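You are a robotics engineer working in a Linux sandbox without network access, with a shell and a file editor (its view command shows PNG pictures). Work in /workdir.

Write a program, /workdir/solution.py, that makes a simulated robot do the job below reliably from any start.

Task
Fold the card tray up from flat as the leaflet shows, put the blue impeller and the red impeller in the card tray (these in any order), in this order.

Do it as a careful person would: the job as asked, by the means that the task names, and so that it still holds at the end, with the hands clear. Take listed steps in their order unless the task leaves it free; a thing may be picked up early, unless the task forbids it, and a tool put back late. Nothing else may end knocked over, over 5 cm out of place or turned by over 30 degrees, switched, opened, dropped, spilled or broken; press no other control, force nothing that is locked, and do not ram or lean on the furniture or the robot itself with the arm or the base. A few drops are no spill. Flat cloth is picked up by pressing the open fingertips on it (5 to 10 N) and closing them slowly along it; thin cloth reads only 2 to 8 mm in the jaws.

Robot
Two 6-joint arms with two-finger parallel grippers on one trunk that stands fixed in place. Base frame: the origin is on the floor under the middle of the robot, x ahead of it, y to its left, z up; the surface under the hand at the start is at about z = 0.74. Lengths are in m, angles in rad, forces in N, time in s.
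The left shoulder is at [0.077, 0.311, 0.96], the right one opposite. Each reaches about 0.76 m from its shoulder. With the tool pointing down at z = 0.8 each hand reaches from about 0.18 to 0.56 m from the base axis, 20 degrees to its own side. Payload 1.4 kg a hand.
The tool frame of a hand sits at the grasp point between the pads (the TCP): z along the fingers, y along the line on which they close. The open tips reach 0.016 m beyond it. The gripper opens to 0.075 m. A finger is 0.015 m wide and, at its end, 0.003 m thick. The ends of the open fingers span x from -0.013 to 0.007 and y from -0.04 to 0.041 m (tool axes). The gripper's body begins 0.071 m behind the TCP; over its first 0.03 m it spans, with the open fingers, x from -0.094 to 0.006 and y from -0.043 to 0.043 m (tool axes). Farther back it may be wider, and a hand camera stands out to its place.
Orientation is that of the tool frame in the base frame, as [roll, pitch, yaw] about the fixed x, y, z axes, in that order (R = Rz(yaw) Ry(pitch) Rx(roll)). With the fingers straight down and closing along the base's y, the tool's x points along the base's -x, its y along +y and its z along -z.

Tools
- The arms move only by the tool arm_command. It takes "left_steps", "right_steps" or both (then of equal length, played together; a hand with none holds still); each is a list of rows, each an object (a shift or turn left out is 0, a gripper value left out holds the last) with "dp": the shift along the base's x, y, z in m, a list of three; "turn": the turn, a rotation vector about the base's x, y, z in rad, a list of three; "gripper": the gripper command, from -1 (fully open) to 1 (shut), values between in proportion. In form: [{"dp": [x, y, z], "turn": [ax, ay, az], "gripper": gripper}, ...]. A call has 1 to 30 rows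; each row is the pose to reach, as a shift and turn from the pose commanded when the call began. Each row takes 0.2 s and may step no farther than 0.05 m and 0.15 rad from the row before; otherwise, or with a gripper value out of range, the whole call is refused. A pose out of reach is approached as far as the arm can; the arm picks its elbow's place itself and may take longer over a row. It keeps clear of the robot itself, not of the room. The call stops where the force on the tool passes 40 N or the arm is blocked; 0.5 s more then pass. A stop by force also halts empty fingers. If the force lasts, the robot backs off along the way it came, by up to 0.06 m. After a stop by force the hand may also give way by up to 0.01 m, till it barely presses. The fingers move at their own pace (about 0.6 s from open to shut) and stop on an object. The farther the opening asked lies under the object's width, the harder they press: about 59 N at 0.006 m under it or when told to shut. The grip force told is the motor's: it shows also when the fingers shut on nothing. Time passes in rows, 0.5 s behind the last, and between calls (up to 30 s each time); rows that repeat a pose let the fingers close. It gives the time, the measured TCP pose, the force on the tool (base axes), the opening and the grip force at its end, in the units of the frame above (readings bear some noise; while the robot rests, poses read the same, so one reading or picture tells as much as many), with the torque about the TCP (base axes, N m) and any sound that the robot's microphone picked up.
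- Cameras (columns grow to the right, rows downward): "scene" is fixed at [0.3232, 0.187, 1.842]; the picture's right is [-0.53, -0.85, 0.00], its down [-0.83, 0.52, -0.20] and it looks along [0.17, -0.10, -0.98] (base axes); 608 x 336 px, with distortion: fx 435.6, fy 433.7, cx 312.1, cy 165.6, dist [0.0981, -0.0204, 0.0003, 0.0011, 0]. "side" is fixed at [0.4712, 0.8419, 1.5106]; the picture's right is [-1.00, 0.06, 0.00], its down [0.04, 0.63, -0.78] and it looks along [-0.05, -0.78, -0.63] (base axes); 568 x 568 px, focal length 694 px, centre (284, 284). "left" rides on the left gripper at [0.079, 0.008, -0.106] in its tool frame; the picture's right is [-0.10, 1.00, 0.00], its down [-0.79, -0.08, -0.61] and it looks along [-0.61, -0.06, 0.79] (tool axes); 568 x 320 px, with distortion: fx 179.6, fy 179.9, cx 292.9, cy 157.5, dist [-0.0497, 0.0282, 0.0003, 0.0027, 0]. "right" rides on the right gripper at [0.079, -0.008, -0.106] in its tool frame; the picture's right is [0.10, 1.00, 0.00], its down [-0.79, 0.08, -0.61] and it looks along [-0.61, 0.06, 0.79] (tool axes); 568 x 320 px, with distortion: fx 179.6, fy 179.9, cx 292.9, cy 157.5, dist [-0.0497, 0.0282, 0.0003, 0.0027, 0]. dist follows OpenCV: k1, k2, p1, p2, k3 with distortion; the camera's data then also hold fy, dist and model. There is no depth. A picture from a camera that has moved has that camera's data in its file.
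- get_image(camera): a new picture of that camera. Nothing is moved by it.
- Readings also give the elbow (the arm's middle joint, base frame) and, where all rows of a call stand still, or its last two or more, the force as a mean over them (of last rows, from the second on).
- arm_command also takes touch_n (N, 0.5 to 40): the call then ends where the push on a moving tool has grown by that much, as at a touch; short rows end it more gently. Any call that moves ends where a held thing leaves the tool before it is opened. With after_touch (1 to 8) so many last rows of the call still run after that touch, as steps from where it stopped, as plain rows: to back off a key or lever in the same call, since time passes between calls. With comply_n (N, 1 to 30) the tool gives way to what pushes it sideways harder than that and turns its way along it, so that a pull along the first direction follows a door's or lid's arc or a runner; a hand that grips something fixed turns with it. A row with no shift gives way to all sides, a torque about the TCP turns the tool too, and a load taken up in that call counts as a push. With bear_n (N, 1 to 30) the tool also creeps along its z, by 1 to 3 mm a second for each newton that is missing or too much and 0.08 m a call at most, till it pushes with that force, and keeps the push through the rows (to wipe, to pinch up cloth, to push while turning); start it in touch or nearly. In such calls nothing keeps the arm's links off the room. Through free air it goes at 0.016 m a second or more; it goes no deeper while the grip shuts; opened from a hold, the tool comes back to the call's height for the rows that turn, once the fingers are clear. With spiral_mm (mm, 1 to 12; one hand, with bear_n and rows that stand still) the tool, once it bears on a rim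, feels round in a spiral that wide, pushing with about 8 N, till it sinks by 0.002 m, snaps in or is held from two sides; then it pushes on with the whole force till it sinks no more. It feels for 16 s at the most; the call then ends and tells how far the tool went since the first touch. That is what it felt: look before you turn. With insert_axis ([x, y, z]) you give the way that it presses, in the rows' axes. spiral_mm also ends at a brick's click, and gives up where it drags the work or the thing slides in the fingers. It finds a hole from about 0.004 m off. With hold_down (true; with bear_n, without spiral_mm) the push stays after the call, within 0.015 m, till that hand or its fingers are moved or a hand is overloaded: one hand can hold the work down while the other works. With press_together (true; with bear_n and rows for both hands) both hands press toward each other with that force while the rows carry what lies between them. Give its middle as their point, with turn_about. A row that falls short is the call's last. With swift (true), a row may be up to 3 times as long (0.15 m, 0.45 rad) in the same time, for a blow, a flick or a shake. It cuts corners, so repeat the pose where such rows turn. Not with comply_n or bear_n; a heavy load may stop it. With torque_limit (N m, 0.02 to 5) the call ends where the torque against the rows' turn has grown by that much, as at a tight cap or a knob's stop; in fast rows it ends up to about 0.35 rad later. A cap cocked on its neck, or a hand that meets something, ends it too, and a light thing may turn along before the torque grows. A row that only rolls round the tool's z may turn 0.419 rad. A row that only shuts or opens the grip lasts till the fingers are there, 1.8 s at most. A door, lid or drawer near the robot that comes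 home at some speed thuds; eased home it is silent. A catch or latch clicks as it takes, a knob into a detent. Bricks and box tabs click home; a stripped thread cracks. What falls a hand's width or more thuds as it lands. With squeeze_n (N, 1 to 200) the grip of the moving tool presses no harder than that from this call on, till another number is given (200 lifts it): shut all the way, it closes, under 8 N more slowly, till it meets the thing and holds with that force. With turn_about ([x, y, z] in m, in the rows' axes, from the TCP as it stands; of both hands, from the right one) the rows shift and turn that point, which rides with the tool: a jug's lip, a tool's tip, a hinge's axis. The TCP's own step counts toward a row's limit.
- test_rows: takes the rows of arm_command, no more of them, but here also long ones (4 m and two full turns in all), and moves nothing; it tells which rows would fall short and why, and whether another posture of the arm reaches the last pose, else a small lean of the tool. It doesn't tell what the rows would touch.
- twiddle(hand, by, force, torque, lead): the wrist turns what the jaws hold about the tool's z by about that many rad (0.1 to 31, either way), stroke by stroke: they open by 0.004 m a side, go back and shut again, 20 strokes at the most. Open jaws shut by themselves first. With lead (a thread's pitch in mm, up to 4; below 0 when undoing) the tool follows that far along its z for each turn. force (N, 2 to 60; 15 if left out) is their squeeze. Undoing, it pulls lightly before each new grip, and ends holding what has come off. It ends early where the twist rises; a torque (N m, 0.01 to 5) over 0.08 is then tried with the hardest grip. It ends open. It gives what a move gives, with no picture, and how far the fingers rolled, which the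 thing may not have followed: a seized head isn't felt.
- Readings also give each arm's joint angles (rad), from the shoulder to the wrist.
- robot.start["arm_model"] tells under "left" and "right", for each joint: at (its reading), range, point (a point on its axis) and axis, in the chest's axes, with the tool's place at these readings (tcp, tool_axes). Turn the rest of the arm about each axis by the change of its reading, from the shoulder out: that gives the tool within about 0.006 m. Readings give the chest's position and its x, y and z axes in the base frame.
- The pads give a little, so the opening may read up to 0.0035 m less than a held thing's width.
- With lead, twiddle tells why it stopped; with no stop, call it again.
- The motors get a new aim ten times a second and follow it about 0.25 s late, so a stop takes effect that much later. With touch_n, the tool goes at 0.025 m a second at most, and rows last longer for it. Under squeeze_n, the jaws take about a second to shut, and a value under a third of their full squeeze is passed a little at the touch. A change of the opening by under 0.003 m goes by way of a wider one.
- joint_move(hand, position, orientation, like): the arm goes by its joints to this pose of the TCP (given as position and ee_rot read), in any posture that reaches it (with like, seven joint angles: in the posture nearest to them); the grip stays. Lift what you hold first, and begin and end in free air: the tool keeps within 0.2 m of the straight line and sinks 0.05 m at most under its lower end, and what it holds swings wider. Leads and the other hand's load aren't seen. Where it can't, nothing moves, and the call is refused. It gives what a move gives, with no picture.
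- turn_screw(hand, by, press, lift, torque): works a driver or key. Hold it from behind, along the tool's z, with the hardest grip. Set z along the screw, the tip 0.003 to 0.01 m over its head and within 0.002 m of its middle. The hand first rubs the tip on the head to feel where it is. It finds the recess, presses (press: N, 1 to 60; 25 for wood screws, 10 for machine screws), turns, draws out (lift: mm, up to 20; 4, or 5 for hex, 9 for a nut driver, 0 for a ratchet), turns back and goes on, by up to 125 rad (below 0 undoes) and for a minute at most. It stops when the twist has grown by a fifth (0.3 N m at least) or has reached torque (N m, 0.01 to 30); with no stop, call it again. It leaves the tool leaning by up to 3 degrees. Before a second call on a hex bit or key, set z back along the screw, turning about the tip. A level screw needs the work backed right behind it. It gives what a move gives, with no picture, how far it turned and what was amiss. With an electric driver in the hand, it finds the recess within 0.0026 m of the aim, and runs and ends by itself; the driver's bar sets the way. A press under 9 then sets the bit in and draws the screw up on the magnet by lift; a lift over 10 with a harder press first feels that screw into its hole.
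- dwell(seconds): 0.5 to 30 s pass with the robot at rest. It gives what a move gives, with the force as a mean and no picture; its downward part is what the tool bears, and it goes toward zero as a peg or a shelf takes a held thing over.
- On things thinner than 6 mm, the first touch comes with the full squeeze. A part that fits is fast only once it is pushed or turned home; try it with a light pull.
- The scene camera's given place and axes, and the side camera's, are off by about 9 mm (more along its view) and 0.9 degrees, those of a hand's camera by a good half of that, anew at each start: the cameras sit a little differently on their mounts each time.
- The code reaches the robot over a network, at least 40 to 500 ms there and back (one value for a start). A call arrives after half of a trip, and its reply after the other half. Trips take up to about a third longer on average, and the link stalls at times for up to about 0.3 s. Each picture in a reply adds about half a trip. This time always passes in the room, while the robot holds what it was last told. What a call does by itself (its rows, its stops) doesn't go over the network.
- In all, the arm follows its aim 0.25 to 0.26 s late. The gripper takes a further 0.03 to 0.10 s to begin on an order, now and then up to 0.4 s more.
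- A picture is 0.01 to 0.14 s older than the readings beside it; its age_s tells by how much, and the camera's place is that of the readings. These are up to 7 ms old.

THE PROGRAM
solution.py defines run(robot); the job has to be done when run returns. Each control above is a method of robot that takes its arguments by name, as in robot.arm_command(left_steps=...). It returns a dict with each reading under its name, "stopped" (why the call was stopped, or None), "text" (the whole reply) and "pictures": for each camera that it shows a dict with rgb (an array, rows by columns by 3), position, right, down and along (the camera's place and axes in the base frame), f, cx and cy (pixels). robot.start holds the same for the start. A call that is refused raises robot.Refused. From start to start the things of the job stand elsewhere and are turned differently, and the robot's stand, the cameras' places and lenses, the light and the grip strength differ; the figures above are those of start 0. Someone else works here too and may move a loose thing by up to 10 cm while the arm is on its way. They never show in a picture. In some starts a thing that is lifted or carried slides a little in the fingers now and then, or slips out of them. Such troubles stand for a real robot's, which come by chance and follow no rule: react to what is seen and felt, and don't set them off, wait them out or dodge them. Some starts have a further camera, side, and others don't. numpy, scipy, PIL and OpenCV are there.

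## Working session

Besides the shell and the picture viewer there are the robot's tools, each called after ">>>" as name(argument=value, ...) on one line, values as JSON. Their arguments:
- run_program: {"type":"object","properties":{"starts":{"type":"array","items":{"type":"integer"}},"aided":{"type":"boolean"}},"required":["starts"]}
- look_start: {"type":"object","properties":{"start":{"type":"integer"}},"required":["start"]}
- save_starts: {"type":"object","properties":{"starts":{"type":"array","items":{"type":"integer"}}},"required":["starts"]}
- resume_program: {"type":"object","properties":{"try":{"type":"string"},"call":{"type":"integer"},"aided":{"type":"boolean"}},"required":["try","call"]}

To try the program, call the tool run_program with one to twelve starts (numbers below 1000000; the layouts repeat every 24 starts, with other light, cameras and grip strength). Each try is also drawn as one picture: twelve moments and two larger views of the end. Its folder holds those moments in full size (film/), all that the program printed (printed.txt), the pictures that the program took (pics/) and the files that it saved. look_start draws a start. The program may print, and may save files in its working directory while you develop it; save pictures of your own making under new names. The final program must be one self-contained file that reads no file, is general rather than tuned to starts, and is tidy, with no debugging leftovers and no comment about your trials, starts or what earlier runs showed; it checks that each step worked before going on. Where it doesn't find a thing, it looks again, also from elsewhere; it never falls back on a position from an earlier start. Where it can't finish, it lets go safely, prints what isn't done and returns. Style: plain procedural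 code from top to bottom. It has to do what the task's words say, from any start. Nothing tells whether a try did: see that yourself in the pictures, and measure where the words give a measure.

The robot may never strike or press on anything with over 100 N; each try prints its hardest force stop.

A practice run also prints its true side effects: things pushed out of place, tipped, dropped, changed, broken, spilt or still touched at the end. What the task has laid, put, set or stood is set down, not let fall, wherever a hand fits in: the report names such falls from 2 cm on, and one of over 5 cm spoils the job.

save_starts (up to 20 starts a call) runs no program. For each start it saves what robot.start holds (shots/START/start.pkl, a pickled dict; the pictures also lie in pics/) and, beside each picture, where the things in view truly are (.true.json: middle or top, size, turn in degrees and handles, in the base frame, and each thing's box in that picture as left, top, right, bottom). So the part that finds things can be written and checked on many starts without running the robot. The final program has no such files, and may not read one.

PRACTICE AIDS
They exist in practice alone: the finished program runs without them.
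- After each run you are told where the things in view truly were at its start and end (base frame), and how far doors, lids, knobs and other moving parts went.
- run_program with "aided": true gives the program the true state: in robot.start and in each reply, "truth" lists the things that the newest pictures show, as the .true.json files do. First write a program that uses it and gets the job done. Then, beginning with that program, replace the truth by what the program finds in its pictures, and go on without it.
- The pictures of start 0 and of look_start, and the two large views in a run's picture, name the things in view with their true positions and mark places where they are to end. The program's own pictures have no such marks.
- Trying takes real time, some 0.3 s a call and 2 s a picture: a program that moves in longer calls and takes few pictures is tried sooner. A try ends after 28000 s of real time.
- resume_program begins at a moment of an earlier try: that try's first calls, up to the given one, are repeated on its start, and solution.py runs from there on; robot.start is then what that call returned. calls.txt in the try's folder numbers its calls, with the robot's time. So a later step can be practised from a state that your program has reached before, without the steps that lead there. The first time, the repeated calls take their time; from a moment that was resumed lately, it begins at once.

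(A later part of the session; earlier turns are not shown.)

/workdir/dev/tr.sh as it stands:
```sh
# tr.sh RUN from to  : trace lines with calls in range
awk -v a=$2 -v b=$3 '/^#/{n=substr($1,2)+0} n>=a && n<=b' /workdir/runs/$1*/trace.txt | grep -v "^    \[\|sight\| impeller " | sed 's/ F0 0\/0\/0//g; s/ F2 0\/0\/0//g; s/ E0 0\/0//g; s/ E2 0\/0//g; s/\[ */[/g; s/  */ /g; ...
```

```bash
cd /workdir; cat > dev/steps.sh <<'E'
for d in /workdir/runs/$1*; do echo -n "$(basename $d): "; grep "STEP\|TROUBLE" $d/trace.txt | sed "s/ t[0-9]* ==== STEP//; s/ t[0-9]* TROUBLE.*/!/; s/[(),' ]//g; s/^#\([0-9]*\)/\1:/" | tr '\n' ' '; echo; done
E
bash dev/steps.sh 042; n=$(grep -m1 "STEP ('end', 0)" runs/042_start5/trace.txt | cut -d' ' -f1 | tr -d '#');  bash dev/tr.sh 042_start5 $n $((n+45)) 175 | sed 's/ E2 [0-9\/-]*//; s/ | true.*//' | grep -v "==== ->"
```

```text
042_start10: 53:up1 67:up1 76:up1 85:fetch 95:! 99:fetch 116:up3 127:! 132:up3 140:! 145:up3 153:! 158:up3 162:wall3 168:! 173:wall3 192:wall1 211:ear23 234:ear21 258:ear03 282:ear01 306:end0 320:end0 347:end0 358:end0 376:end0 386:end0 396:end0 406:end0 416:end0 426:end0 431:! 439:end0 465:end0 
042_start16: 53:up1 66:up1 75:up1 77:! 82:up1 95:up1 104:fetch 116:up3 130:up3 134:! 139:up3 143:wall3 161:wall1 181:ear23 204:ear21 228:ear03 252:ear01 276:end0 311:end2 336:end2 339:! 347:end2 375:end2 393:end2 413:end2 433:end2 453:end2 473:end2 485:end2 505:end2 517:end2 
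042_start5: 52:up3 65:up3 74:wall3 86:up1 99:up1 108:up1 117:wall1 130:ear23 152:ear21 176:ear03 200:ear01 224:end0 238:end0 248:end0 258:end0 294:end0 304:end0 314:end0 324:end0 334:end0 344:end0 354:end0 364:end0 
#224 t355 LOOK @378,-39,88.7 W 83/85 E0 86/85
#224 t355 ==== STEP ('end', 0)
#225 t357 r [-66 63 33] err [-1 -2 0] F [0 0 -15] gap 2.2/50 @387,-39,89.4 W 87/85 E0 86/85
#226 t360 fly left @387,-39,89.4 W 87/85 E0 86/85
#229 t360 LOOK @377,-37,89.3 W 87/85 E0 86/85
#230 t362 l [224 0 14] err [1 2 -2] F [0 0 1] gap 74.7/0 @387,-39,89.4 W 87/85 E0 86/85
#231 t364 l [179 0 2] err [0 5 -2] F [1 0 -15] gap 74.7/0 @387,-39,89.4 W 87/85 E0 86/85 F0 0/1/0
#232 t365 l [182 0 2] err [-2 6 -2] F [1 0 -16] gap 71.9/6 @387,-39,89.4 W 87/85 E0 86/85 F0 0/1/0
#233 t368 l [151 0 3] err [-16 -8 0] F [-2 -1 -15] gap 58.6/0 @387,-39,89.4 W 87/77 E0 112/149 F0 0/1/0
#234 t370 l [151 0 40] err [1 1 -3] F [0 0 0] gap 74.7/0 @387,-39,89.4 W 88/76 E0 86/86 F0 0/1/0
#235 t371 l [170 0 110] err [1 0 -3] F [0 0 0] gap 74.7/0 @387,-39,89.4 W 88/76 E0 86/86 F0 0/1/0
#238 t371 LOOK @375,-39,88.9 W 88/76 E0 86/86 F0 0/1/0
#238 t371 ==== STEP ('end', 0)
#239 t372 r [-66 63 33] err [1 -4 0] F [-1 1 -14] gap 2.2/51 @387,-39,89.4 W 87/76 E0 86/86 F0 0/1/0
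#240 t374 l [224 0 14] err [2 0 -4] F [0 0 1] gap 74.7/0 @387,-39,89.4 W 87/76 E0 86/86 F0 0/1/0
#241 t376 l [179 0 2] err [0 3 -2] F [0 0 -17] gap 74.7/0 @387,-39,89.4 W 87/76 E0 86/86 F0 0/1/0
#242 t377 l [182 0 2] err [-1 3 -2] F [0 0 -18] gap 72.8/6 @387,-39,89.4 W 87/76 E0 86/86 F0 0/1/0
#243 t380 l [151 0 3] err [-14 -3 0] F [-2 -1 -16] gap 59.5/0 @387,-39,89.4 W 87/78 E0 115/151 F0 0/1/0
#244 t382 l [151 0 40] err [0 0 -3] F [0 0 1] gap 75.0/0 @387,-39,89.4 W 87/77 E0 86/87 F0 0/1/0
#245 t383 l [170 0 110] err [1 1 -3] F [0 0 0] gap 75.0/0 @387,-39,89.4 W 87/77 E0 86/87 F0 0/1/0
#248 t383 LOOK @375,-39,88.7 W 87/77 E0 86/87 F0 0/1/0
#248 t383 ==== STEP ('end', 0)
#249 t384 r [-66 63 33] err [1 -3 0] F [-1 1 -14] gap 2.2/51 @387,-39,89.4 W 87/77 E0 86/87 F0 0/1/0
#250 t386 l [224 0 14] err [1 1 -5] F [0 1 2] gap 75.0/0 @387,-39,89.1 W 87/77 E0 86/87 F0 0/1/0
#251 t388 l [179 0 2] err [0 3 -2] F [0 0 -17] gap 75.0/0 @387,-39,89.1 W 87/77 E0 86/87 F0 0/1/0
#252 t389 l [182 0 2] err [-2 3 -2] F [0 0 -17] gap 73.2/5 @387,-39,89.1 W 87/77 E0 86/87 F0 0/1/0
#253 t392 l [151 0 3] err [-14 -4 -1] F [-2 -1 -15] gap 59.5/0 @387,-39,89.1 W 87/78 E0 114/152 F0 0/1/0
#254 t394 l [151 0 40] err [1 1 -2] F [0 0 1] gap 74.4/0 @387,-39,89.1 W 87/77 E0 86/88 F0 0/1/0
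#255 t395 l [170 0 110] err [1 1 -4] F [0 0 1] gap 74.4/0 @387,-39,89.1 W 87/77 E0 86/88 F0 0/1/0
#258 t395 LOOK @375,-39,88.7 W 87/77 E0 86/88 F0 0/1/0
#258 t395 ==== STEP ('end', 0)
#259 t397 r [-66 63 33] err [1 -4 0] F [-1 1 -14] gap 2.2/51 @387,-39,89.1 W 87/77 E0 86/88 F0 0/1/0
#260 t398 l [224 0 14] err [0 1 -3] F [0 0 0] gap 74.4/0 @387,-39,89.1 W 87/77 E0 86/88 F0 0/1/0
#261 t400 l [179 0 2] err [-1 3 -2] F [0 0 -17] gap 74.4/0 @387,-39,89.1 W 87/77 E0 86/88 F0 0/1/0
#262 t401 l [182 0 2] err [-2 3 -2] F [0 0 -17] gap 67.3/4 @387,-39,89.1 W 87/77 E0 86/88 F0 0/1/0
#263 t405 l [154 0 3] err [-20 -9 0] F [0 -1 -18] gap 53.9/0 @387,-39,88.8 W 87/79 E0 116/153 F0 0/2/14
#264 t407 l [154 0 40] err [1 0 -2] F [0 0 0] gap 75.0/0 @387,-39,89.1 W 87/77 E0 86/89 F0 0/2/14
#265 t408 l [170 0 110] err [0 0 -2] F [0 0 0] gap 75.0/0 @387,-39,89.1 W 87/77 E0 86/89 F0 0/2/14
#268 t408 LOOK @375,-39,88.6 W 87/77 E0 86/89 F0 0/2/14
#269 t410 l [233 0 43] err [0 2 -4] F [0 1 2] gap 49.9/0 @387,-39,89.1 W 87/77 E0 86/89 F0 0/2/14
```

```bash
cd /workdir; ls; wc -l src/*.py; ls dev; ls runs | tail -20
```

```text
dev
mont.py
pics
runs
shots
solution.py
src
start0
v
  165 src/a_kin.py
  274 src/b_card.py
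  124 src/c_map.py
  203 src/d_motion.py
  200 src/e_look.py
  147 src/f_paths.py
  163 src/g_plan.py
  263 src/h_job.py
  137 src/i_impeller.py
   83 src/y_run.py
  182 src/z_debug.py
 1941 total
an1.py
an2.py
base.py
build.py
cal1.py
cal2.py
e1.py
e10.py
e11.py
e12.py
e13.py
e14.py
e15.py
e2.py
e3.py
e4.py
e5.py
e6.py
e7.py
e8.py
e9.py
fr.py
fr2.py
job_cal.py
job_drag.py
k0.py
kin.py
load.py
mk.py
mock.py
mot.py
p1.py
pics.py
plan_all.sh
rect.py
sk.py
steps.sh
t_fing.py
t_fing2.py
t_grip.py
t_map.py
t_plan.py
t_views.py
topdown.py
tr.sh
vis0.py
x1.py
x2.py
x3.py
036_start15
036_start16
037_start12
037_start16
037_start3
037_start5
038_start10
038_start17
038_start3
039_start17
039_start3
039_start8
040_start10
040_start16
040_start3
040_start5
041_start3
042_start10
042_start16
042_start5
```

```bash
cd /workdir; cat src/a_kin.py src/b_card.py
```

```text
"""Fold the card tray as the leaflet shows, then put both impellers into it.

Lengths are in metres and angles in radians, except in the hand paths, which
are written in millimetres and degrees in the frame of one side of the tray.
"""
import collections
import itertools
import re

import cv2
import numpy as np
from scipy.ndimage import map_coordinates
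from scipy.optimize import least_squares
from scipy.spatial.transform import Rotation

HANDS = ('left', 'right')
COLOURS = ('blue', 'red')
OTHER = {'left': 'right', 'right': 'left'}
TABLE = 0.74
UP = np.array([0.0, 0.0, 1.0])

S = {}  # all that the program knows about the robot and the things


class Trouble(Exception):
    """A step did not go as it should."""


# ---------------------------------------------------------------- the arms

SHOULDER = {'left': np.array([0.06, 0.3, 0.96]), 'right': np.array([0.06, -0.3, 0.96])}
UPPER_ARM, FOREARM, FOREARM_BEND = 0.264, np.hypot(0.245, 0.06), np.arctan2(0.06, 0.245)
LINKS = np.array([[0, 0, 0], [0.02, 0, 0], [0, 0, 0.264], [0.245, 0, 0.06], [0, 0, -0.074], [0, 0, 0]])
AXES = (2, 1, 1, 1, 0, 2)
ZERO = np.array([0, 0, np.pi / 2, np.pi / 2, 0, 0])
WRIST = np.array([-0.044, 0, -0.1663])  # in the tool frame
DOWN = np.diag([-1.0, 1.0, -1.0])
LOW = np.array([-2.5, -1.5359, 0.0349, -1.5359, -1.5359, -2.0595])
HIGH = np.array([2.5, 2.0595, 3.0543, 1.5359, 1.5359, 2.0595])
STIFFNESS = np.array([80, 80, 80, 10, 10, 10.0])
STICTION = np.array([0.005, 0.015, 0.010, 0.009, 0.008, 0.008])
SAG = np.array([0, 0.0007, 0.0003, 0.009, 0.009, 0])  # bending that the motors don't read, rad per N m
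MASSES = ((1, (0, 0, 0.13), 1.47), (2, (0.12, 0, 0.055), 0.98), (3, (0, 0, -0.05), 0.47),
          (4, (0, 0, -0.01), 0.4), (5, (0, 0, -0.07), 0.7))
# Errors of an arm: joint offsets, place of its foot, shift and turn of its camera, share of sag.
ARM_ERROR = np.array([0.02] * 3 + [0.035] * 3 + [0.003] * 3 + [0.005, 0.004, 0.006] + [0.008] * 3 + [0.3])


def sind(a):
    return np.sin(np.radians(a))


def cosd(a):
    return np.cos(np.radians(a))


def unit(v):
    return v / (np.linalg.norm(v, axis=-1, keepdims=True) + 1e-12)


def rot(axis, angle):
    c, s = np.cos(angle), np.sin(angle)
    i, j = (axis + 1) % 3, (axis + 2) % 3
    R = np.zeros(np.shape(angle) + (3, 3))
    R[..., axis, axis], R[..., i, i], R[..., j, j], R[..., i, j], R[..., j, i] = 1, c, c, -s, s
    return R


def turn(vector):
    return Rotation.from_rotvec(vector).as_matrix()


def turn_between(R0, R1):
    return Rotation.from_matrix(R1 @ np.swapaxes(R0, -1, -2)).as_rotvec()


def apply(R, v):
    return (R @ np.asarray(v, float)[..., None])[..., 0]


def facing(yaw, pitch, roll=0):
    """Fingers down, the hand heading along yaw with its tips pitched ahead (degrees)."""
    return rot(2, np.radians(yaw)) @ rot(1, -np.radians(pitch)) @ rot(0, np.radians(roll)) @ DOWN


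def links(hand, q):
    """Place and axes of each joint, and last of the tool."""
    p, R, frames = SHOULDER[hand], np.eye(3), []
    for j in range(6):
        p = p + R @ LINKS[j]
        R = R @ rot(AXES[j], q[..., j] - ZERO[j])
        frames.append((p, R))
    return frames + [(p - R @ DOWN @ WRIST, R @ DOWN)]


def solve(hand, p, R):
    """Joint angles for a tool pose, and the length that the arm has to spare."""
    w = p + R @ WRIST - SHOULDER[hand]
    yaw = np.arctan2(w[..., 1], w[..., 0])
    M = rot(2, -yaw) @ R @ DOWN
    pitch = np.arctan2(M[..., 0, 2], M[..., 2, 2])
    r = np.hypot(w[..., 0], w[..., 1]) - 0.02 + 0.074 * np.sin(pitch)
    z = w[..., 2] + 0.074 * np.cos(pitch)
    d = np.hypot(r, z)
    lift = np.arctan2(r, z) - np.arccos(np.clip((UPPER_ARM**2 + d * d - FOREARM**2) / (2 * UPPER_ARM * d), -1, 1))
    elbow = np.arccos(np.clip((d * d - UPPER_ARM**2 - FOREARM**2) / (2 * UPPER_ARM * FOREARM), -1, 1)) + FOREARM_BEND
    q = [yaw, lift, elbow, pitch - lift - elbow + np.pi,
         -np.arcsin(np.clip(M[..., 1, 2], -1, 1)), np.arctan2(M[..., 1, 0], M[..., 1, 1])]
    return np.stack(q, -1), UPPER_ARM + FOREARM - d


def jacobian(hand, q, tip):
    frames = links(hand, q)
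    point = frames[6][0] + frames[6][1] @ tip
    return np.array([np.cross(R[:, axis], point - p) for (p, R), axis in zip(frames, AXES)]).T


def joint_error(hand, q, error):
    """How far the joints truly stand from their readings."""
    frames = links(hand, q)
    weight = np.zeros(q.shape)
    for link, centre, mass in MASSES:
        for j in range(1, min(link, 4) + 1):
            lever = frames[link][0] + frames[link][1] @ centre - frames[j][0]
            axis = frames[j][1][..., AXES[j]]
            weight[..., j] += 9.81 * mass * (axis[..., 1] * lever[..., 0] - axis[..., 0] * lever[..., 1])
    return error[:6] + (1 + error[15]) * SAG * weight


def true_pose(hand, q, error=None):
    error = S['error'][hand] if error is None else error
    p, R = links(hand, q + joint_error(hand, q, error))[6]
    return p + error[6:9], R


def true_joints(hand, p, R):
    """The readings at which the tool truly has this pose."""
    error = S['error'][hand]
    q, spare = solve(hand, p - error[6:9], R)
    q = q - joint_error(hand, q, error)
    if np.any(spare < 0) or np.any(q < LOW) or np.any(q > HIGH):
        raise Trouble(f'the {hand} hand cannot reach there')
    return q


def read_pose(hand, reply):
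    return np.array(reply[hand + '_position']), Rotation.from_euler('xyz', reply[hand + '_ee_rot']).as_matrix()


def hand_balls(p, R, gap):
    """Balls that cover a hand: their middles and radii."""
    balls = np.array([[-2, 0, 10, 7], [-2, 0, 10, 7], [-20, 6, -30, 22], [-20, -6, -30, 22],
                      [-84, 36, -83, 14], [-84, -36, -83, 14], [-4, 36, -83, 14], [-4, -36, -83, 14],
                      [82, 0, -110, 20], [-44, 0, -120, 42], [-44, 0, -180, 45]]) / 1000
    opening = np.multiply.outer(gap, np.outer([0.5, -0.5, 0.5, -0.5] + [0] * 7, [0, 1, 0]))
    return p[..., None, :] + (balls[:, :3] + opening) @ np.swapaxes(R, -1, -2), balls[:, 3]


def arm_balls(hand, q, gap):
    frames = links(hand, q)
    middles, radii = hand_balls(*true_pose(hand, q), gap)
    arm = np.concatenate([np.linspace(frames[j][0], frames[j + 1][0], n) for j, n in ((1, 7), (2, 7), (3, 2))])
    return np.concatenate([middles, arm]), np.concatenate([radii, np.full(len(arm), 0.05)])


# ---------------------------------------------------------------- the card and the cameras
# The sides of the tray are numbered 0 to 3; 0 and 2 are its ends. In the frame
# of a side, n points out of the tray and t along that side. The tray's state
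# is one vector: x, y and yaw, then the angle of each crease.

WALL = {1: 3, 3: 4}
EAR = {(0, 1): 5, (0, -1): 6, (2, 1): 7, (2, -1): 8}  # by end, and by the sign of t
OUTER, TOP, INNER = {0: 9, 2: 10}, {0: 11, 2: 12}, {0: 13, 2: 14}
HALF_WIDTH, WALL_HEIGHT, EAR_CREASE = 61.5, 58.0, 94.9  # mm
OUTER_CREASE, TOP_CREASE, INNER_CREASE, FLAP_END = 98.2, 156.4, 163.1, 219.0


def side_axes(side):
    return rot(2, side * np.pi / 2)


def card_panels():
    """For each panel: its parent, a point and the axis of its crease, and its flat outline."""
    def panel(parent, side, outline):
        corners = np.c_[outline, np.zeros(len(outline))] @ side_axes(side).T / 1000
        return parent, corners[0], side_axes(side) @ [0, -1, 0], corners

    def strip(n0, t0, n1, t1):
        return [(n0, -t0), (n1, -t1), (n1, t1), (n0, t0)]

    panels = {2: panel(None, 0, strip(-OUTER_CREASE, HALF_WIDTH, OUTER_CREASE, HALF_WIDTH))}
    for side, index in WALL.items():
        panels[index] = panel(2, side, strip(HALF_WIDTH, EAR_CREASE, HALF_WIDTH + WALL_HEIGHT, EAR_CREASE))
    ear = np.array([(EAR_CREASE, 63.5), (152.5, 64.5), (152.5, 101), (127.5, 115.2), (EAR_CREASE, 117.7)])
    for (end, sign), index in EAR.items():
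        panels[index] = panel(WALL[(end + sign) % 4], end, (ear * [1, sign])[::sign])
    for end in (0, 2):
        panels[OUTER[end]] = panel(2, end, strip(OUTER_CREASE, 62.7, TOP_CREASE, 62.7))
        panels[TOP[end]] = panel(OUTER[end], end, strip(TOP_CREASE, 59.3, INNER_CREASE, 59.1))
        panels[INNER[end]] = panel(TOP[end], end, strip(INNER_CREASE, 59.1, FLAP_END, 55.7))
    return panels


def card_rim():
    """Points along the panels' edges: panel, flat place, outward normal, and whether it is a cut edge."""
    rim = []
    for index, (_, _, _, corners) in PANELS.items():
        for edge, (a, b) in enumerate(zip(corners, np.roll(corners, -1, 0))):
            count = int(np.linalg.norm(b - a) / 0.006)
            for point in np.linspace(a, b, count + 2)[1:-1]:
                tab = abs(point[0]) > 0.218 and 0.017 < abs(point[1]) < 0.047
                cut = index != 2 and edge < len(corners) - 1 and not (index in WALL.values() and edge != 1)
                if not tab:
                    rim.append((index, point, unit(np.cross(b - a, UP)), cut))
    return [np.array(column) for column in zip(*rim)]


PANELS = card_panels()
RIM_PANEL, RIM_POINT, RIM_NORMAL, RIM_CUT = card_rim()


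def panel_frames(tray):
    R, p = np.zeros((15, 3, 3)), np.zeros((15, 3))
    for index, (parent, point, axis, _) in PANELS.items():
        if parent is None:
            R[index], p[index] = rot(2, tray[2]), (tray[0], tray[1], TABLE + 0.0015)
        else:
            R[index] = R[parent] @ rot(int(abs(axis[1]) > 0.5), axis.sum() * tray[index])
            p[index] = p[parent] + (R[parent] - R[index]) @ point
    return R, p


def rim_points(tray, flat=RIM_POINT, panel=RIM_PANEL):
    R, p = panel_frames(tray)
    return apply(R[panel], flat) + p[panel]


def first_hit(tray, eye, points):
    """Where the rays from the eye first meet the card, as a share of the way to the points."""
    R, p = panel_frames(tray)
    first = np.full(len(points), np.inf)
    for index, (_, _, _, corners) in PANELS.items():
        start, way = (eye - p[index]) @ R[index], (points - eye) @ R[index]
        share = -start[2] / np.where(abs(way[:, 2]) < 1e-9, 1e-9, way[:, 2])
        normals = unit(np.cross(np.roll(corners, -1, 0) - corners, UP))
        inside = ((start + way * share[:, None]) @ normals.T < (corners * normals).sum(1) + 0.0012).all(1)
        first = np.where(inside & (share > 0), np.minimum(first, share), first)
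    return first


def project(view, points):
    local = (points - view['p']) @ view['R']
    depth = np.maximum(local[..., 2], 1e-3)
    x, y = local[..., 0] / depth, local[..., 1] / depth
    k1, k2, p1, p2, k3 = view['dist']
    r2 = np.minimum(x * x + y * y, 4)
    gain = 1 + r2 * (k1 + r2 * (k2 + r2 * k3))
    return np.stack([x * gain + 2 * p1 * x * y + p2 * (r2 + 2 * x * x),
                     y * gain + p1 * (r2 + 2 * y * y) + 2 * p2 * x * y], -1) * view['f'] + view['c']


def sample(image, pixels, outside=0.0):
    return map_coordinates(image, [pixels[..., 1], pixels[..., 0]], order=1, cval=outside)


def shifted(view, change):
    return {**view, 'p': view['p'] + change[:3], 'R': turn(change[3:6]) @ view['R']}


def camera_pose(hand, q, error):
    p, R = true_pose(hand, q, error)
    place, axes = S['mount'][hand]
    return p + R @ (place + error[9:12]), R @ turn(error[12:15]) @ axes


def picture_pose(picture):
    axes = np.array([picture['right'], picture['down'], picture['along']]).T
    return np.array(picture['position'], float), Rotation.from_matrix(axes).as_matrix()


def paint_hull(mask, view, points, value=0):
    points = points[(points - view['p']) @ view['R'][:, 2] > 0.01]
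    if len(points) > 2:
        cv2.fillConvexPoly(mask, cv2.convexHull(np.clip(project(view, points), -5000, 5000).astype(np.int32)), value)


def box_points(xs, ys, zs):
    return np.array(list(itertools.product(xs, ys, zs)), float)


def unhidden(view, camera):
    """Mask of the pixels that the robot does not cover."""
    mask = np.ones(view['rgb'].shape[:2], np.uint8)
    for hand in HANDS:
        p, R = true_pose(hand, S['now'][hand])
        y = finger_gap(hand) * 500
        for sign in (1, -1):
            finger = np.r_[box_points((-9, 8), (y - 2, y + 5), [18]), box_points((-60, 9), (y - 2, y + 25), [-55])]
            paint_hull(mask, view, p + finger * [1, sign, 1] @ R.T / 1000)
        paint_hull(mask, view, p + box_points((-97, 9), (-52, 52), (-55, -135)) @ R.T / 1000)
        if hand != camera:
            middles, radii = arm_balls(hand, S['now'][hand], 0)
            for middle, radius in zip(middles[8:], radii[8:]):
                paint_hull(mask, view, middle + 1.25 * radius * unit(box_points(*[(-1, 0, 1)] * 3)))
    if camera not in HANDS:
        paint_hull(mask, view, box_points((-0.16, 0.16), (-0.41, 0.41), (0.76, 0.83)))
    return cv2.erode(mask, np.ones((7, 7), np.uint8), borderValue=0).astype(np.float32)


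def make_view(camera, picture):
    """A picture with the camera's corrected pose and the colour planes used below."""
    p, R = picture_pose(picture)
    view = {'p': p, 'R': R, 'rgb': np.asarray(picture['rgb']), 'c': np.array([picture['cx'], picture['cy']]),
            'f': np.array([picture['f'], picture.get('fy', picture['f'])]), 'dist': picture.get('dist', [0] * 5)}
    if camera in HANDS:
        place, axes = S['mount'][camera]
        view['q'] = solve(camera, p - R @ axes.T @ place, R @ axes.T)[0]
        view['p'], view['R'] = camera_pose(camera, view['q'], S['error'][camera])
    else:
        view = shifted(view, S['error'][camera])
    view['log'] = np.log(cv2.GaussianBlur(view['rgb'].astype(np.float32), (0, 0), 0.6) + 6)
    view['tan'] = view['log'][..., 0] - view['log'][..., 2]
    view['free'] = unhidden(view, camera)
    return view


def contour(view, tray):
    """The card's visible edges: rim index, flat place, way outward, and whether the table lies behind."""
    R, p = panel_frames(tray)
    R, p = R[RIM_PANEL], p[RIM_PANEL]
    normal, face = apply(R, RIM_NORMAL), R[:, :, 2]
    ray = apply(R, RIM_POINT) + p - view['p']
    out = unit(np.cross(np.cross(normal, face), ray))
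    out *= np.sign((out * normal).sum(1))[:, None]
    flat = RIM_POINT + 0.0015 * np.sign((out * face).sum(1))[:, None] * UP
    points = apply(R, flat) + p
    far = np.linalg.norm(ray, axis=1)
    reach = np.maximum(0.005, 2.5 * far / view['f'][0])[:, None]
    behind = first_hit(tray, view['p'], points + out * reach)
    seen = (np.minimum(behind, first_hit(tray, view['p'], points + out * 0.002)) > 1 - 0.004 / far)
    seen &= ray @ view['R'][:, 2] > 0.03
    return np.flatnonzero(seen), flat[seen], out[seen], np.isinf(behind[seen])


def profiles(view, plane, points, out, offsets):
    """Values across the edges at these pixel offsets, with the edges' pixels and normals."""
    pixels = project(view, points)
    along = unit(project(view, points + 0.001 * unit(np.cross(out, points - view['p']))) - pixels)
    normal = along[:, ::-1] * [1, -1]
    normal *= np.sign(((project(view, points + 0.001 * out) - pixels) * normal).sum(1))[:, None]
    spots = pixels[:, None] + normal[:, None] * offsets[:, None]
    values = sum(sample(plane, spots + step * along[:, None]) for step in (-1, 0, 1)) / 3
    return values, sample(view['free'], spots) > 0.99, pixels, normal


def search_tray(view, tray, xs, ys, yaws):
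    """The pose on this grid at which the card's outline has most tan inside and least outside."""
    index, flat, out, bare = contour(view, tray)
    points = rim_points(tray, flat, RIM_PANEL[index])[bare][::3] - [tray[0], tray[1], 0]
    out = out[bare][::3] * 0.013
    tan = cv2.GaussianBlur(view['tan'], (0, 0), 0.004 * view['f'][0] / (view['p'][2] - TABLE))
    places = box_points(xs, ys, [0])
    best = (-np.inf, tray[:3])
    for yaw in yaws:
        spin = rot(2, yaw - tray[2]).T
        inner, outer = (project(view, places[:, None] + (points + sign * out) @ spin) for sign in (-1, 1))
        weight = sample(view['free'], inner) * sample(view['free'], outer)
        score = (np.clip(sample(tan, inner) - sample(tan, outer), -0.25, 0.25) * weight).mean(1)
        if score.max() > best[0]:
            best = (score.max(), np.r_[places[score.argmax(), :2], yaw])
    return np.r_[best[1], tray[3:]]


def match_edges(view, tray, width):
    """Look for the card's outline within so many pixels of where it is expected.

    Gives the rim's flat places and panels, the pixels found and the edges' normals, and how many were expected."""
    index, flat, out, bare = contour(view, tray)
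    flat, panel, out = flat[bare], RIM_PANEL[index][bare], out[bare]
    offsets = np.arange(-width - 2, width + 2.1, 0.5)
    tan, clear, pixels, normal = profiles(view, view['tan'], rim_points(tray, flat, panel), out, offsets)
    expected = clear[:, abs(offsets) <= 3].all(1)
    drop = (tan[:, :-4] - tan[:, 4:]) * (clear[:, :-4] & clear[:, 4:])
    offsets, rows = offsets[2:-2], np.arange(len(drop))
    peak = np.clip(np.argmax(drop * np.exp(-0.5 * (offsets / width)**2), 1), 1, len(offsets) - 2)
    a, b, c = drop[rows, peak - 1], drop[rows, peak], drop[rows, peak + 1]
    found = offsets[peak] + 0.25 * np.clip((a - c) / np.minimum(a - 2 * b + c, -1e-6), -2, 2)
    good = expected & (b > 0.07)
    return flat[good], panel[good], (pixels + normal * found[:, None])[good], normal[good], expected.sum()


def fit_outline(views, tray, spread, widths=(14, 10, 7, 5, 3, 3)):
    """Fit the tray's state and the cameras' pose, each within its spread, to the card's outline.

    Gives the state, the cameras' change, the information on that change, and
    the share of the expected outline that was found."""
    def misfit(x):
        R, p = panel_frames(x[:15])
        return np.concatenate([((project(shifted(view, x[15:]), apply(R[panel], flat) + p[panel]) - target) * normal).sum(1)
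                               for view, (flat, panel, target, normal, _) in zip(views, edges)])

    free = np.flatnonzero(spread > 0)
    start = np.r_[tray, np.zeros(6)]
    x = start.copy()
    for width in widths:
        edges = [match_edges(shifted(view, x[15:]), x[:15], width) for view in views]
        miss = misfit(x)
        if len(miss) < 20:
            return tray, np.zeros(6), np.zeros((6, 6)), 0.0
        J = np.stack([(misfit(x + 1e-5 * np.eye(21)[j]) - miss) / 1e-5 for j in free], 1)
        for _ in range(3):
            weight = 1 / (1 + (miss / max(0.6, width / 5))**2)
            information = J.T @ (J * weight[:, None])
            x[free] -= np.linalg.solve(information + np.diag(spread[free]**-2.0),
                                       J.T @ (weight * miss) + (x - start)[free] / spread[free]**2)
            miss = misfit(x)
    return x[:15], x[15:], information[-6:, -6:], (abs(miss) < 1.3).sum() / max(sum(edge[4] for edge in edges), 60)


def scan_crease(view, tray, index, degrees):
    """The angle of one crease at which the cut edges beyond it show best in the picture."""
    moving = [index] + [child for child, panel in PANELS.items() if panel[0] == index]
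    moving += [child for child, panel in PANELS.items() if panel[0] in moving[1:]]
    scores = []
    for angle in degrees:
        trial = tray.copy()
        trial[index] = np.radians(angle)
        rim, flat, out, bare = contour(view, trial)
        own = np.isin(RIM_PANEL[rim], moving) & RIM_CUT[rim]
        points = rim_points(trial, flat[own], RIM_PANEL[rim][own])
        offsets = np.arange(-2.0, 2.1)
        tan, clear, _, _ = profiles(view, view['tan'], points, out[own], offsets)
        light = profiles(view, view['log'][..., 1], points, out[own], offsets)[0]
        edge = np.where(bare[own], (tan[:, :3] - tan[:, 2:]).max(1), abs(light[:, :3] - light[:, 2:]).max(1))
        clear = clear.all(1)
        scores.append((np.clip(edge, 0, 0.2) - 0.06)[clear].sum() / (clear.sum() + 6))
    return np.radians(degrees[int(np.argmax(scores))]), max(scores)
```

```bash
cd /workdir; cat src/c_map.py src/d_motion.py
```

```text
# ---------------------------------------------------------------- the table and what stands on it

CELL = 0.005
MAP_X, MAP_Y = np.arange(0.05, 1.05, CELL), np.arange(-0.75, 0.75, CELL)
MAP_POINTS = box_points(MAP_X, MAP_Y, [TABLE]).reshape(len(MAP_X), len(MAP_Y), 3)
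LEAFLET_HALF_WIDTH, LEAFLET_DEPTH, LEAFLET_HEIGHT = 0.21, 0.193, 0.265
IMPELLER = ((0.0, 0.028), (0.008, 0.028), (0.027, 0.017), (0.028, 0.0055), (0.047, 0.0055))  # height, radius


def map_value(grid, points):
    i = np.clip(((points[..., 0] - MAP_X[0]) / CELL + 0.5).astype(int), 0, len(MAP_X) - 1)
    j = np.clip(((points[..., 1] - MAP_Y[0]) / CELL + 0.5).astype(int), 0, len(MAP_Y) - 1)
    return grid[i, j]


def depth_in(mask):
    return cv2.distanceTransform(mask.astype(np.uint8), cv2.DIST_L2, 5) * CELL


def table_colour(view, tray):
    """Logarithmic colour of the table around the card."""
    index, flat, out, bare = contour(view, tray)
    pixels = project(view, (rim_points(tray, flat, RIM_PANEL[index]) + 0.015 * out)[bare])
    pixels = pixels[sample(view['free'], pixels) > 0.99]
    return np.array([np.median(sample(view['log'][..., c], pixels)) for c in range(3)])


def find_leaflet(view, tray):
    """The middle of the leaflet's front foot and the way it faces: a bright, leaning sheet on the grey table."""
    white = np.clip(view['log'].min(-1) - table_colour(view, tray).min(), 0, 0.3) * view['free']
    slope = np.array([-LEAFLET_DEPTH / 2, 0, LEAFLET_HEIGHT]) / np.hypot(LEAFLET_DEPTH / 2, LEAFLET_HEIGHT)
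    ts, ups = np.linspace(-0.2, 0.2, 17)[:, None] * [0, 1, 0], np.linspace(0.015, 0.15, 6)[:, None] * slope
    edge = np.array([0, LEAFLET_HALF_WIDTH, 0])
    inner = np.r_[ts + 0.009 * slope, ups + 0.955 * edge, ups - 0.955 * edge]
    outer = np.r_[ts + [0.009, 0, 0], ups + 1.05 * edge, ups - 1.05 * edge]
    places = box_points(np.arange(0.35, 0.95, 0.008), np.arange(-0.5, 0.5, 0.008), [TABLE])
    best = (0, None)
    for yaw in np.radians(np.arange(100, 260, 3)):
        ahead = (tray[:2] - places[:, :2]) @ [np.cos(yaw), np.sin(yaw)]
        near = places[(ahead > 0.09) & (np.linalg.norm(places[:, :2] - tray[:2], axis=1) < 0.45)]
        pixels = [project(view, near[:, None] + points @ rot(2, yaw).T) for points in (inner, outer)]
        score = ((sample(white, pixels[0]) - sample(white, pixels[1])) * sample(view['free'], pixels[1])).mean(1)
        if len(near) and score.max() > best[0]:
            best = (score.max(), np.r_[near[score.argmax(), :2], yaw])
    return best[1] if best[0] > 0.04 else None


def leaflet_distance(points):
    x, y, yaw = S['leaflet']
    local = (points - [x, y, TABLE]) @ rot(2, yaw)
    half = LEAFLET_DEPTH / 2
    slant = ((abs(local[..., 0] + half) - half) * LEAFLET_HEIGHT + local[..., 2] * half) / np.hypot(half, LEAFLET_HEIGHT)
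    beyond = np.maximum(abs(local[..., 1]) - LEAFLET_HALF_WIDTH, local[..., 2] - LEAFLET_HEIGHT)
    return np.where((slant > 0) & (beyond > 0), np.hypot(slant, beyond), np.maximum(slant, beyond))


def colour_mask(view, colour):
    red, green, blue = np.moveaxis(view['log'], -1, 0)
    if colour == 'red':
        return (red - green > 0.55) & (red - green > 2.2 * (green - blue))
    return (blue - red > 0.3) & (blue - green > 0.12)


def impeller_mask(view, place):
    mask = np.zeros(view['rgb'].shape[:2], np.uint8)
    circle = rot(2, np.linspace(0, 2 * np.pi, 25))[:, :, 0]
    rings = [project(view, place + height * UP + radius * circle) for height, radius in IMPELLER]
    for pair in zip(rings, rings[1:]):
        corners = np.clip(np.concatenate(pair), -2000, 2000)
        cv2.fillConvexPoly(mask, cv2.convexHull(np.round(corners * 16).astype(np.int32)), 1, shift=4)
    return mask > 0


def find_impeller(view, colour, near, within):
    """Where the impeller of that colour stands near a place, and how well its outline fits; None if unseen."""
    count, labels, stats, middles = cv2.connectedComponentsWithStats(colour_mask(view, colour).astype(np.uint8))
    free, best = view['free'] > 0.5, None
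    for label in range(1, count):
        if stats[label, cv2.CC_STAT_AREA] < 30:
            continue
        ray = view['R'] @ np.r_[(middles[label] - view['c']) / view['f'], 1]
        place = view['p'] + ray * (TABLE + 0.015 - view['p'][2]) / min(ray[2], -0.05) - 0.015 * UP
        if np.linalg.norm(place[:2] - near[:2]) > within + 0.05:
            continue
        blob, match = (labels == label) & free, 0
        for _ in range(5):
            model = impeller_mask(view, place) & free
            if min(model.sum(), blob.sum()) < 20:
                break
            match = (model & blob).sum() / (model | blob).sum() * min(1, 1.6 * model.sum() / impeller_mask(view, place).sum())
            slope = (project(view, place + 0.001 * np.eye(3)[:2]) - project(view, place)).T / 0.001
            miss = (np.argwhere(blob).mean(0) - np.argwhere(model).mean(0))[::-1]
            place = place + np.r_[np.linalg.lstsq(slope, miss, rcond=None)[0], 0]
        if match > 0.4 and np.linalg.norm(place[:2] - near[:2]) < within and (best is None or match > best[1]):
            best = (place, match)
    return best


def map_table(view, tray):
    """Chart how far each spot lies inside the table's edge, and how far from things that stand on the table."""
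    pixels = project(view, MAP_POINTS)
    colour = np.stack([sample(view['log'][..., c], pixels) for c in range(3)], -1) - table_colour(view, tray)
    free, sheet = view['free'].copy(), box_points((0.015, -LEAFLET_DEPTH), (-0.225, 0.225), [0])
    sheet = np.r_[sheet, box_points([-LEAFLET_DEPTH / 2], (-0.235, 0.235), [LEAFLET_HEIGHT + 0.015])]
    paint_hull(free, view, sheet @ rot(2, S['leaflet'][2]).T + [*S['leaflet'][:2], TABLE])
    seen = sample(free, pixels) > 0.99
    card = np.isfinite(first_hit(tray, view['p'], MAP_POINTS.reshape(-1, 3))).reshape(seen.shape)
    contrast = np.median((colour[..., 0] - colour[..., 2])[card & seen])
    grey = seen & (np.ptp(colour, axis=-1) < 0.4 * contrast) & (colour[..., 1] > -0.55) & (colour[..., 1] < 0.3)
    _, labels = cv2.connectedComponents(cv2.morphologyEx(grey.astype(np.uint8), cv2.MORPH_OPEN, np.ones((5, 5))))
    around = labels[(depth_in(~card) < 0.04) & (labels > 0)]
    top = np.isin(labels, np.flatnonzero(np.bincount(around) > 0.1 * len(around)))
    top &= np.linalg.norm(MAP_POINTS[..., :2] - tray[:2], axis=-1) < 0.6
    table = np.zeros(seen.shape, np.uint8)
    cv2.fillConvexPoly(table, cv2.convexHull(np.argwhere(top)[:, ::-1].astype(np.int32)), 1)
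    S['inside'] = depth_in(table) - depth_in(1 - table)
    clutter = seen & ~grey & (S['inside'] > 0.015) & (depth_in(~card) > 0.012)
    for name in COLOURS:
        if name in S['impeller']:
            shadow = cv2.dilate(impeller_mask(view, S['impeller'][name]).astype(np.float32), np.ones((13, 13)))
            clutter &= sample(shadow, pixels) == 0
    S['clutter'] = depth_in(1 - cv2.morphologyEx(clutter.astype(np.uint8), cv2.MORPH_OPEN, np.ones((3, 3))))


# ---------------------------------------------------------------- moving

OPEN = 75.0  # mm


def pad(finger=0, gap=0):
    """The tip of one finger (1 or -1, along the tool's y), or the middle between both, in mm."""
    return np.array([-1, finger * gap / 2, 16])


def key(point, R, gap, tip=pad(), force=(0, 0, 0), rows=1):
    """A way point: the tip is at the point (mm) and pushes with the force, the fingers are told to go to the gap."""
    return {'p': np.array(point) / 1000, 'R': R, 'gap': gap / 1000, 'tip': tip / 1000,
            'force': np.array(force, float), 'rows': rows}


def placed(frame, keys):
    """Way points given in a frame on the table (x, y, yaw), in the base frame."""
    R = rot(2, frame[2])
    return [{**k, 'p': R @ k['p'] + [frame[0], frame[1], TABLE], 'R': R @ k['R'], 'force': R @ k['force']} for k in keys]


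def tool_place(k):
    return k['p'] - k['R'] @ k['tip']


def note(reply):
    S['reply'] = reply
    S['now'] = {hand: solve(hand, *read_pose(hand, reply))[0] for hand in HANDS}


def finger_gap(hand):
    return S['reply'][hand + '_finger_gap']


def start_afresh(hand):
    """Take the measured pose as the one that the hand aims at."""
    S['aim'][hand] = S['now'][hand]
    S['lead'][hand], S['strain'][hand], S['force'][hand] = np.zeros(6), np.zeros(6), np.zeros(3)


def send(hand, joints, gaps, **options):
    """Play rows of joint angles and finger gaps. Long steps are split; changes too fine for the fingers are left out."""
    rows, held = [], S['gap'][hand]
    for q, gap in zip(joints, gaps):
        held = 0 if gap < 0.0035 else gap if abs(gap - held) > 0.0032 else held
        rows.append((q, held))
    while rows:
        p0, R0 = before = links(hand, S['sent'][hand])[6]
        steps, last = [], S['sent'][hand]
        while len(steps) < min(30, len(rows)):
            q, gap = rows[len(steps)]
            p, R = links(hand, q)[6]
            if np.linalg.norm(p - before[0]) > 0.047 or np.linalg.norm(turn_between(before[1], R)) > 0.142:
                rows.insert(len(steps), ((last + q) / 2, gap))
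                continue
            steps.append({'dp': (p - p0).tolist(), 'turn': turn_between(R0, R).tolist(),
                          'gripper': float(np.clip(1 - 2000 * gap / OPEN, -1, 1))})
            before, last = (p, R), q
        note(S['robot'].arm_command(**{hand + '_steps': steps}, **options))
        stop, other = S['reply']['stopped'], OTHER[hand]
        S['sent'][hand], S['gap'][hand] = last, rows[len(steps) - 1][1]
        S['clicks'] += sum(line.count('click') for line in S['reply']['text'].split('\n') if line.startswith('heard'))
        if stop:
            kept, S['sent'], S['adrift'] = S['sent'][other], dict(S['now']), set(HANDS)
            if 'held thing' not in stop or f'{hand} hand' not in stop:
                raise Trouble(stop)
            if S['force'][other].any():
                send(other, [kept], [S['gap'][other]])
            rows = rows[int(re.search(r'row (\d+)', stop).group(1)) - 1:]
        elif 'out of reach' in S['reply']['text']:
            S['adrift'].add(hand)
            raise Trouble(f'the {hand} hand fell short')
        else:
            rows = rows[len(steps):]


def anchor(hand):
    """Rows count from the last command, which is not known exactly after a stop: give that command outright."""
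    if hand in S['adrift']:
        p, R = links(hand, S['sent'][hand])[6]
        note(S['robot'].joint_move(hand=hand, position=p.tolist(), orientation=Rotation.from_matrix(R).as_euler('xyz').tolist(),
                                   like=S['reply'][hand + '_joint angles']))
        S['adrift'].remove(hand)


def with_lead(hand, joints):
    """Add to each row the lead that overcomes the joints' friction."""
    led = []
    for q in joints:
        S['lead'][hand] = np.clip(S['lead'][hand] + np.clip(4 * (q - S['aim'][hand]), -0.014, 0.014), -STICTION, STICTION)
        S['aim'][hand] = q
        led.append(q + S['lead'][hand])
    return np.array(led)


def play(hand, keys, step=0.014, **options):
    """Go through way points on straight lines. The arm is soft, so it pushes by being sent that much farther."""
    p, R = true_pose(hand, S['aim'][hand])
    strain, force = S['strain'][hand], S['force'][hand]
    joints, strains, gaps = [], [], []
    for k in keys:
        k = {**k, 'p': k['p'] + S['height error'][hand] * UP}
        start, spin = p + R @ k['tip'], turn_between(R, k['R'])
        count = max(k['rows'], np.linalg.norm(k['p'] - start) / step, np.linalg.norm(spin) / (0.09 if step < 0.02 else 0.13),
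                    np.linalg.norm(k['force'] - force) / 7)
        share = np.linspace(0, 1, int(np.ceil(count)) + 1)[1:, None]
        turned = turn(share * spin) @ R
        joints += list(true_joints(hand, start + share * (k['p'] - start) - turned @ k['tip'], turned))
        end = jacobian(hand, joints[-1], k['tip']).T @ k['force'] * (1 / STIFFNESS + SAG)
        strains += list(strain + share * (end - strain))
        gaps += [k['gap']] * len(share)
        p, R, strain, force = tool_place(k), k['R'], end, k['force']
    S['strain'][hand], S['force'][hand] = strain, force
    send(hand, with_lead(hand, joints) + strains, gaps, **options)


def wait(seconds):
    note(S['robot'].dwell(seconds=seconds))


def loaded_joints(hand):
    """The joint angles, allowing for the bending under the hand's load."""
    return S['now'][hand] - SAG * STIFFNESS * (S['sent'][hand] - S['lead'][hand] - S['now'][hand])


def tool_now(hand):
    return true_pose(hand, loaded_joints(hand))


def free_room(hand, p, R, gap):
    """How far tool poses keep from the arm's limits, the robot's body and the things that must stay (m)."""
    q, spare = solve(hand, p - S['error'][hand][6:9], R)
    q = q - S['error'][hand][:6]
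    room = np.minimum(spare - 0.008, 0.15 * (np.minimum(q - LOW, HIGH - q).min(-1) - 0.08))
    middles, radii = hand_balls(p, R, gap)
    x, y, z = np.moveaxis(middles, -1, 0)
    clear = np.minimum(np.maximum(x - 0.185, z - 0.853), np.hypot(x - 0.06, abs(y) - 0.3) - 0.108)
    clear = np.minimum(clear, leaflet_distance(middles) - 0.015)
    clear = np.minimum(clear, np.maximum(map_value(S['clutter'], middles) - 0.01, z - TABLE - 0.07))
    return np.minimum(room, (clear - radii).min(-1))


def flight_room(hand, joints):
    """Like free_room, for poses in the air: above the tray and away from the other arm too."""
    p, R = true_pose(hand, joints)
    middles, radii = hand_balls(p, R, OPEN / 1000)
    arm, thickness = arm_balls(OTHER[hand], S['now'][OTHER[hand]], finger_gap(OTHER[hand]))
    apart = (np.linalg.norm(middles[..., None, :] - arm, axis=-1) - thickness).min(-1) - 0.015
    above = middles[..., 2] - max(rim_points(S['tray'])[:, 2].max(), TABLE + 0.058) - 0.012
    return np.minimum(free_room(hand, p, R, OPEN / 1000), (np.minimum(apart, above) - radii).min(-1))


def flight(hand, stations):
    """Rows that lead through these joint angles at a brisk pace."""
    rows = [stations[0]]
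    for a, b in zip(stations, stations[1:]):
        p, R = links(hand, np.linspace(a, b, 9))[6]
        count = 8 * max(np.linalg.norm(np.diff(p, axis=0), axis=1).max() / 0.042,
                        np.linalg.norm(turn_between(R[:-1], R[1:]), axis=1).max() / 0.128)
        rows += list(np.linspace(a, b, int(count) + 2)[1:])
    return np.array(rows)


def raised(hand, q, height, inward):
    """Joint angles with the tool that much higher, and nearer to the shoulder."""
    p, R = links(hand, q)[6]
    return np.clip(solve(hand, p + height * UP + inward * unit((SHOULDER[hand] - p) * [1, 1, 0]), R)[0], LOW + 0.1, HIGH - 0.1)


def fly(hand, p, R, gap):
    """Take the hand through free air to a tool pose, by the first of several routes that is clear."""
    start, goal = S['aim'][hand], true_joints(hand, p, R)
    routes = [[]] + [[raised(hand, start, *way), raised(hand, goal, *way)]
                     for way in ((0.04, 0), (0.09, 0), (0.04, 0.05), (0.09, 0.1), (0.16, 0.05))]
    routes.append([raised(hand, start, 0.08, 0.03), solve(hand, *park_pose(hand))[0], raised(hand, goal, 0.08, 0.03)])
    best = (-np.inf, None)
    for route in routes:
        rows = flight(hand, [start] + route + [goal])
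        room = flight_room(hand, rows)
        slack = room.min() - min(0, room[0], room[-1])
        if slack > best[0]:
            best = (slack, rows[1:])
        if slack > -0.002:
            break
    if best[0] < -0.012:
        raise Trouble(f'no clear way for the {hand} hand')
    S['strain'][hand], S['force'][hand] = np.zeros(6), np.zeros(3)
    send(hand, with_lead(hand, best[1]), [gap] * len(best[1]), squeeze_n=200)
    anchor(hand)


def park_pose(hand):
    side = np.sign(SHOULDER[hand][1])
    return np.array([0.22, side * 0.47, 1.0]), facing(side * 15, 5)


def park(hand):
    p, R = park_pose(hand)
    if np.linalg.norm(true_pose(hand, S['now'][hand])[0] - p) > 0.04:
        fly(hand, p, R, OPEN / 1000)
```

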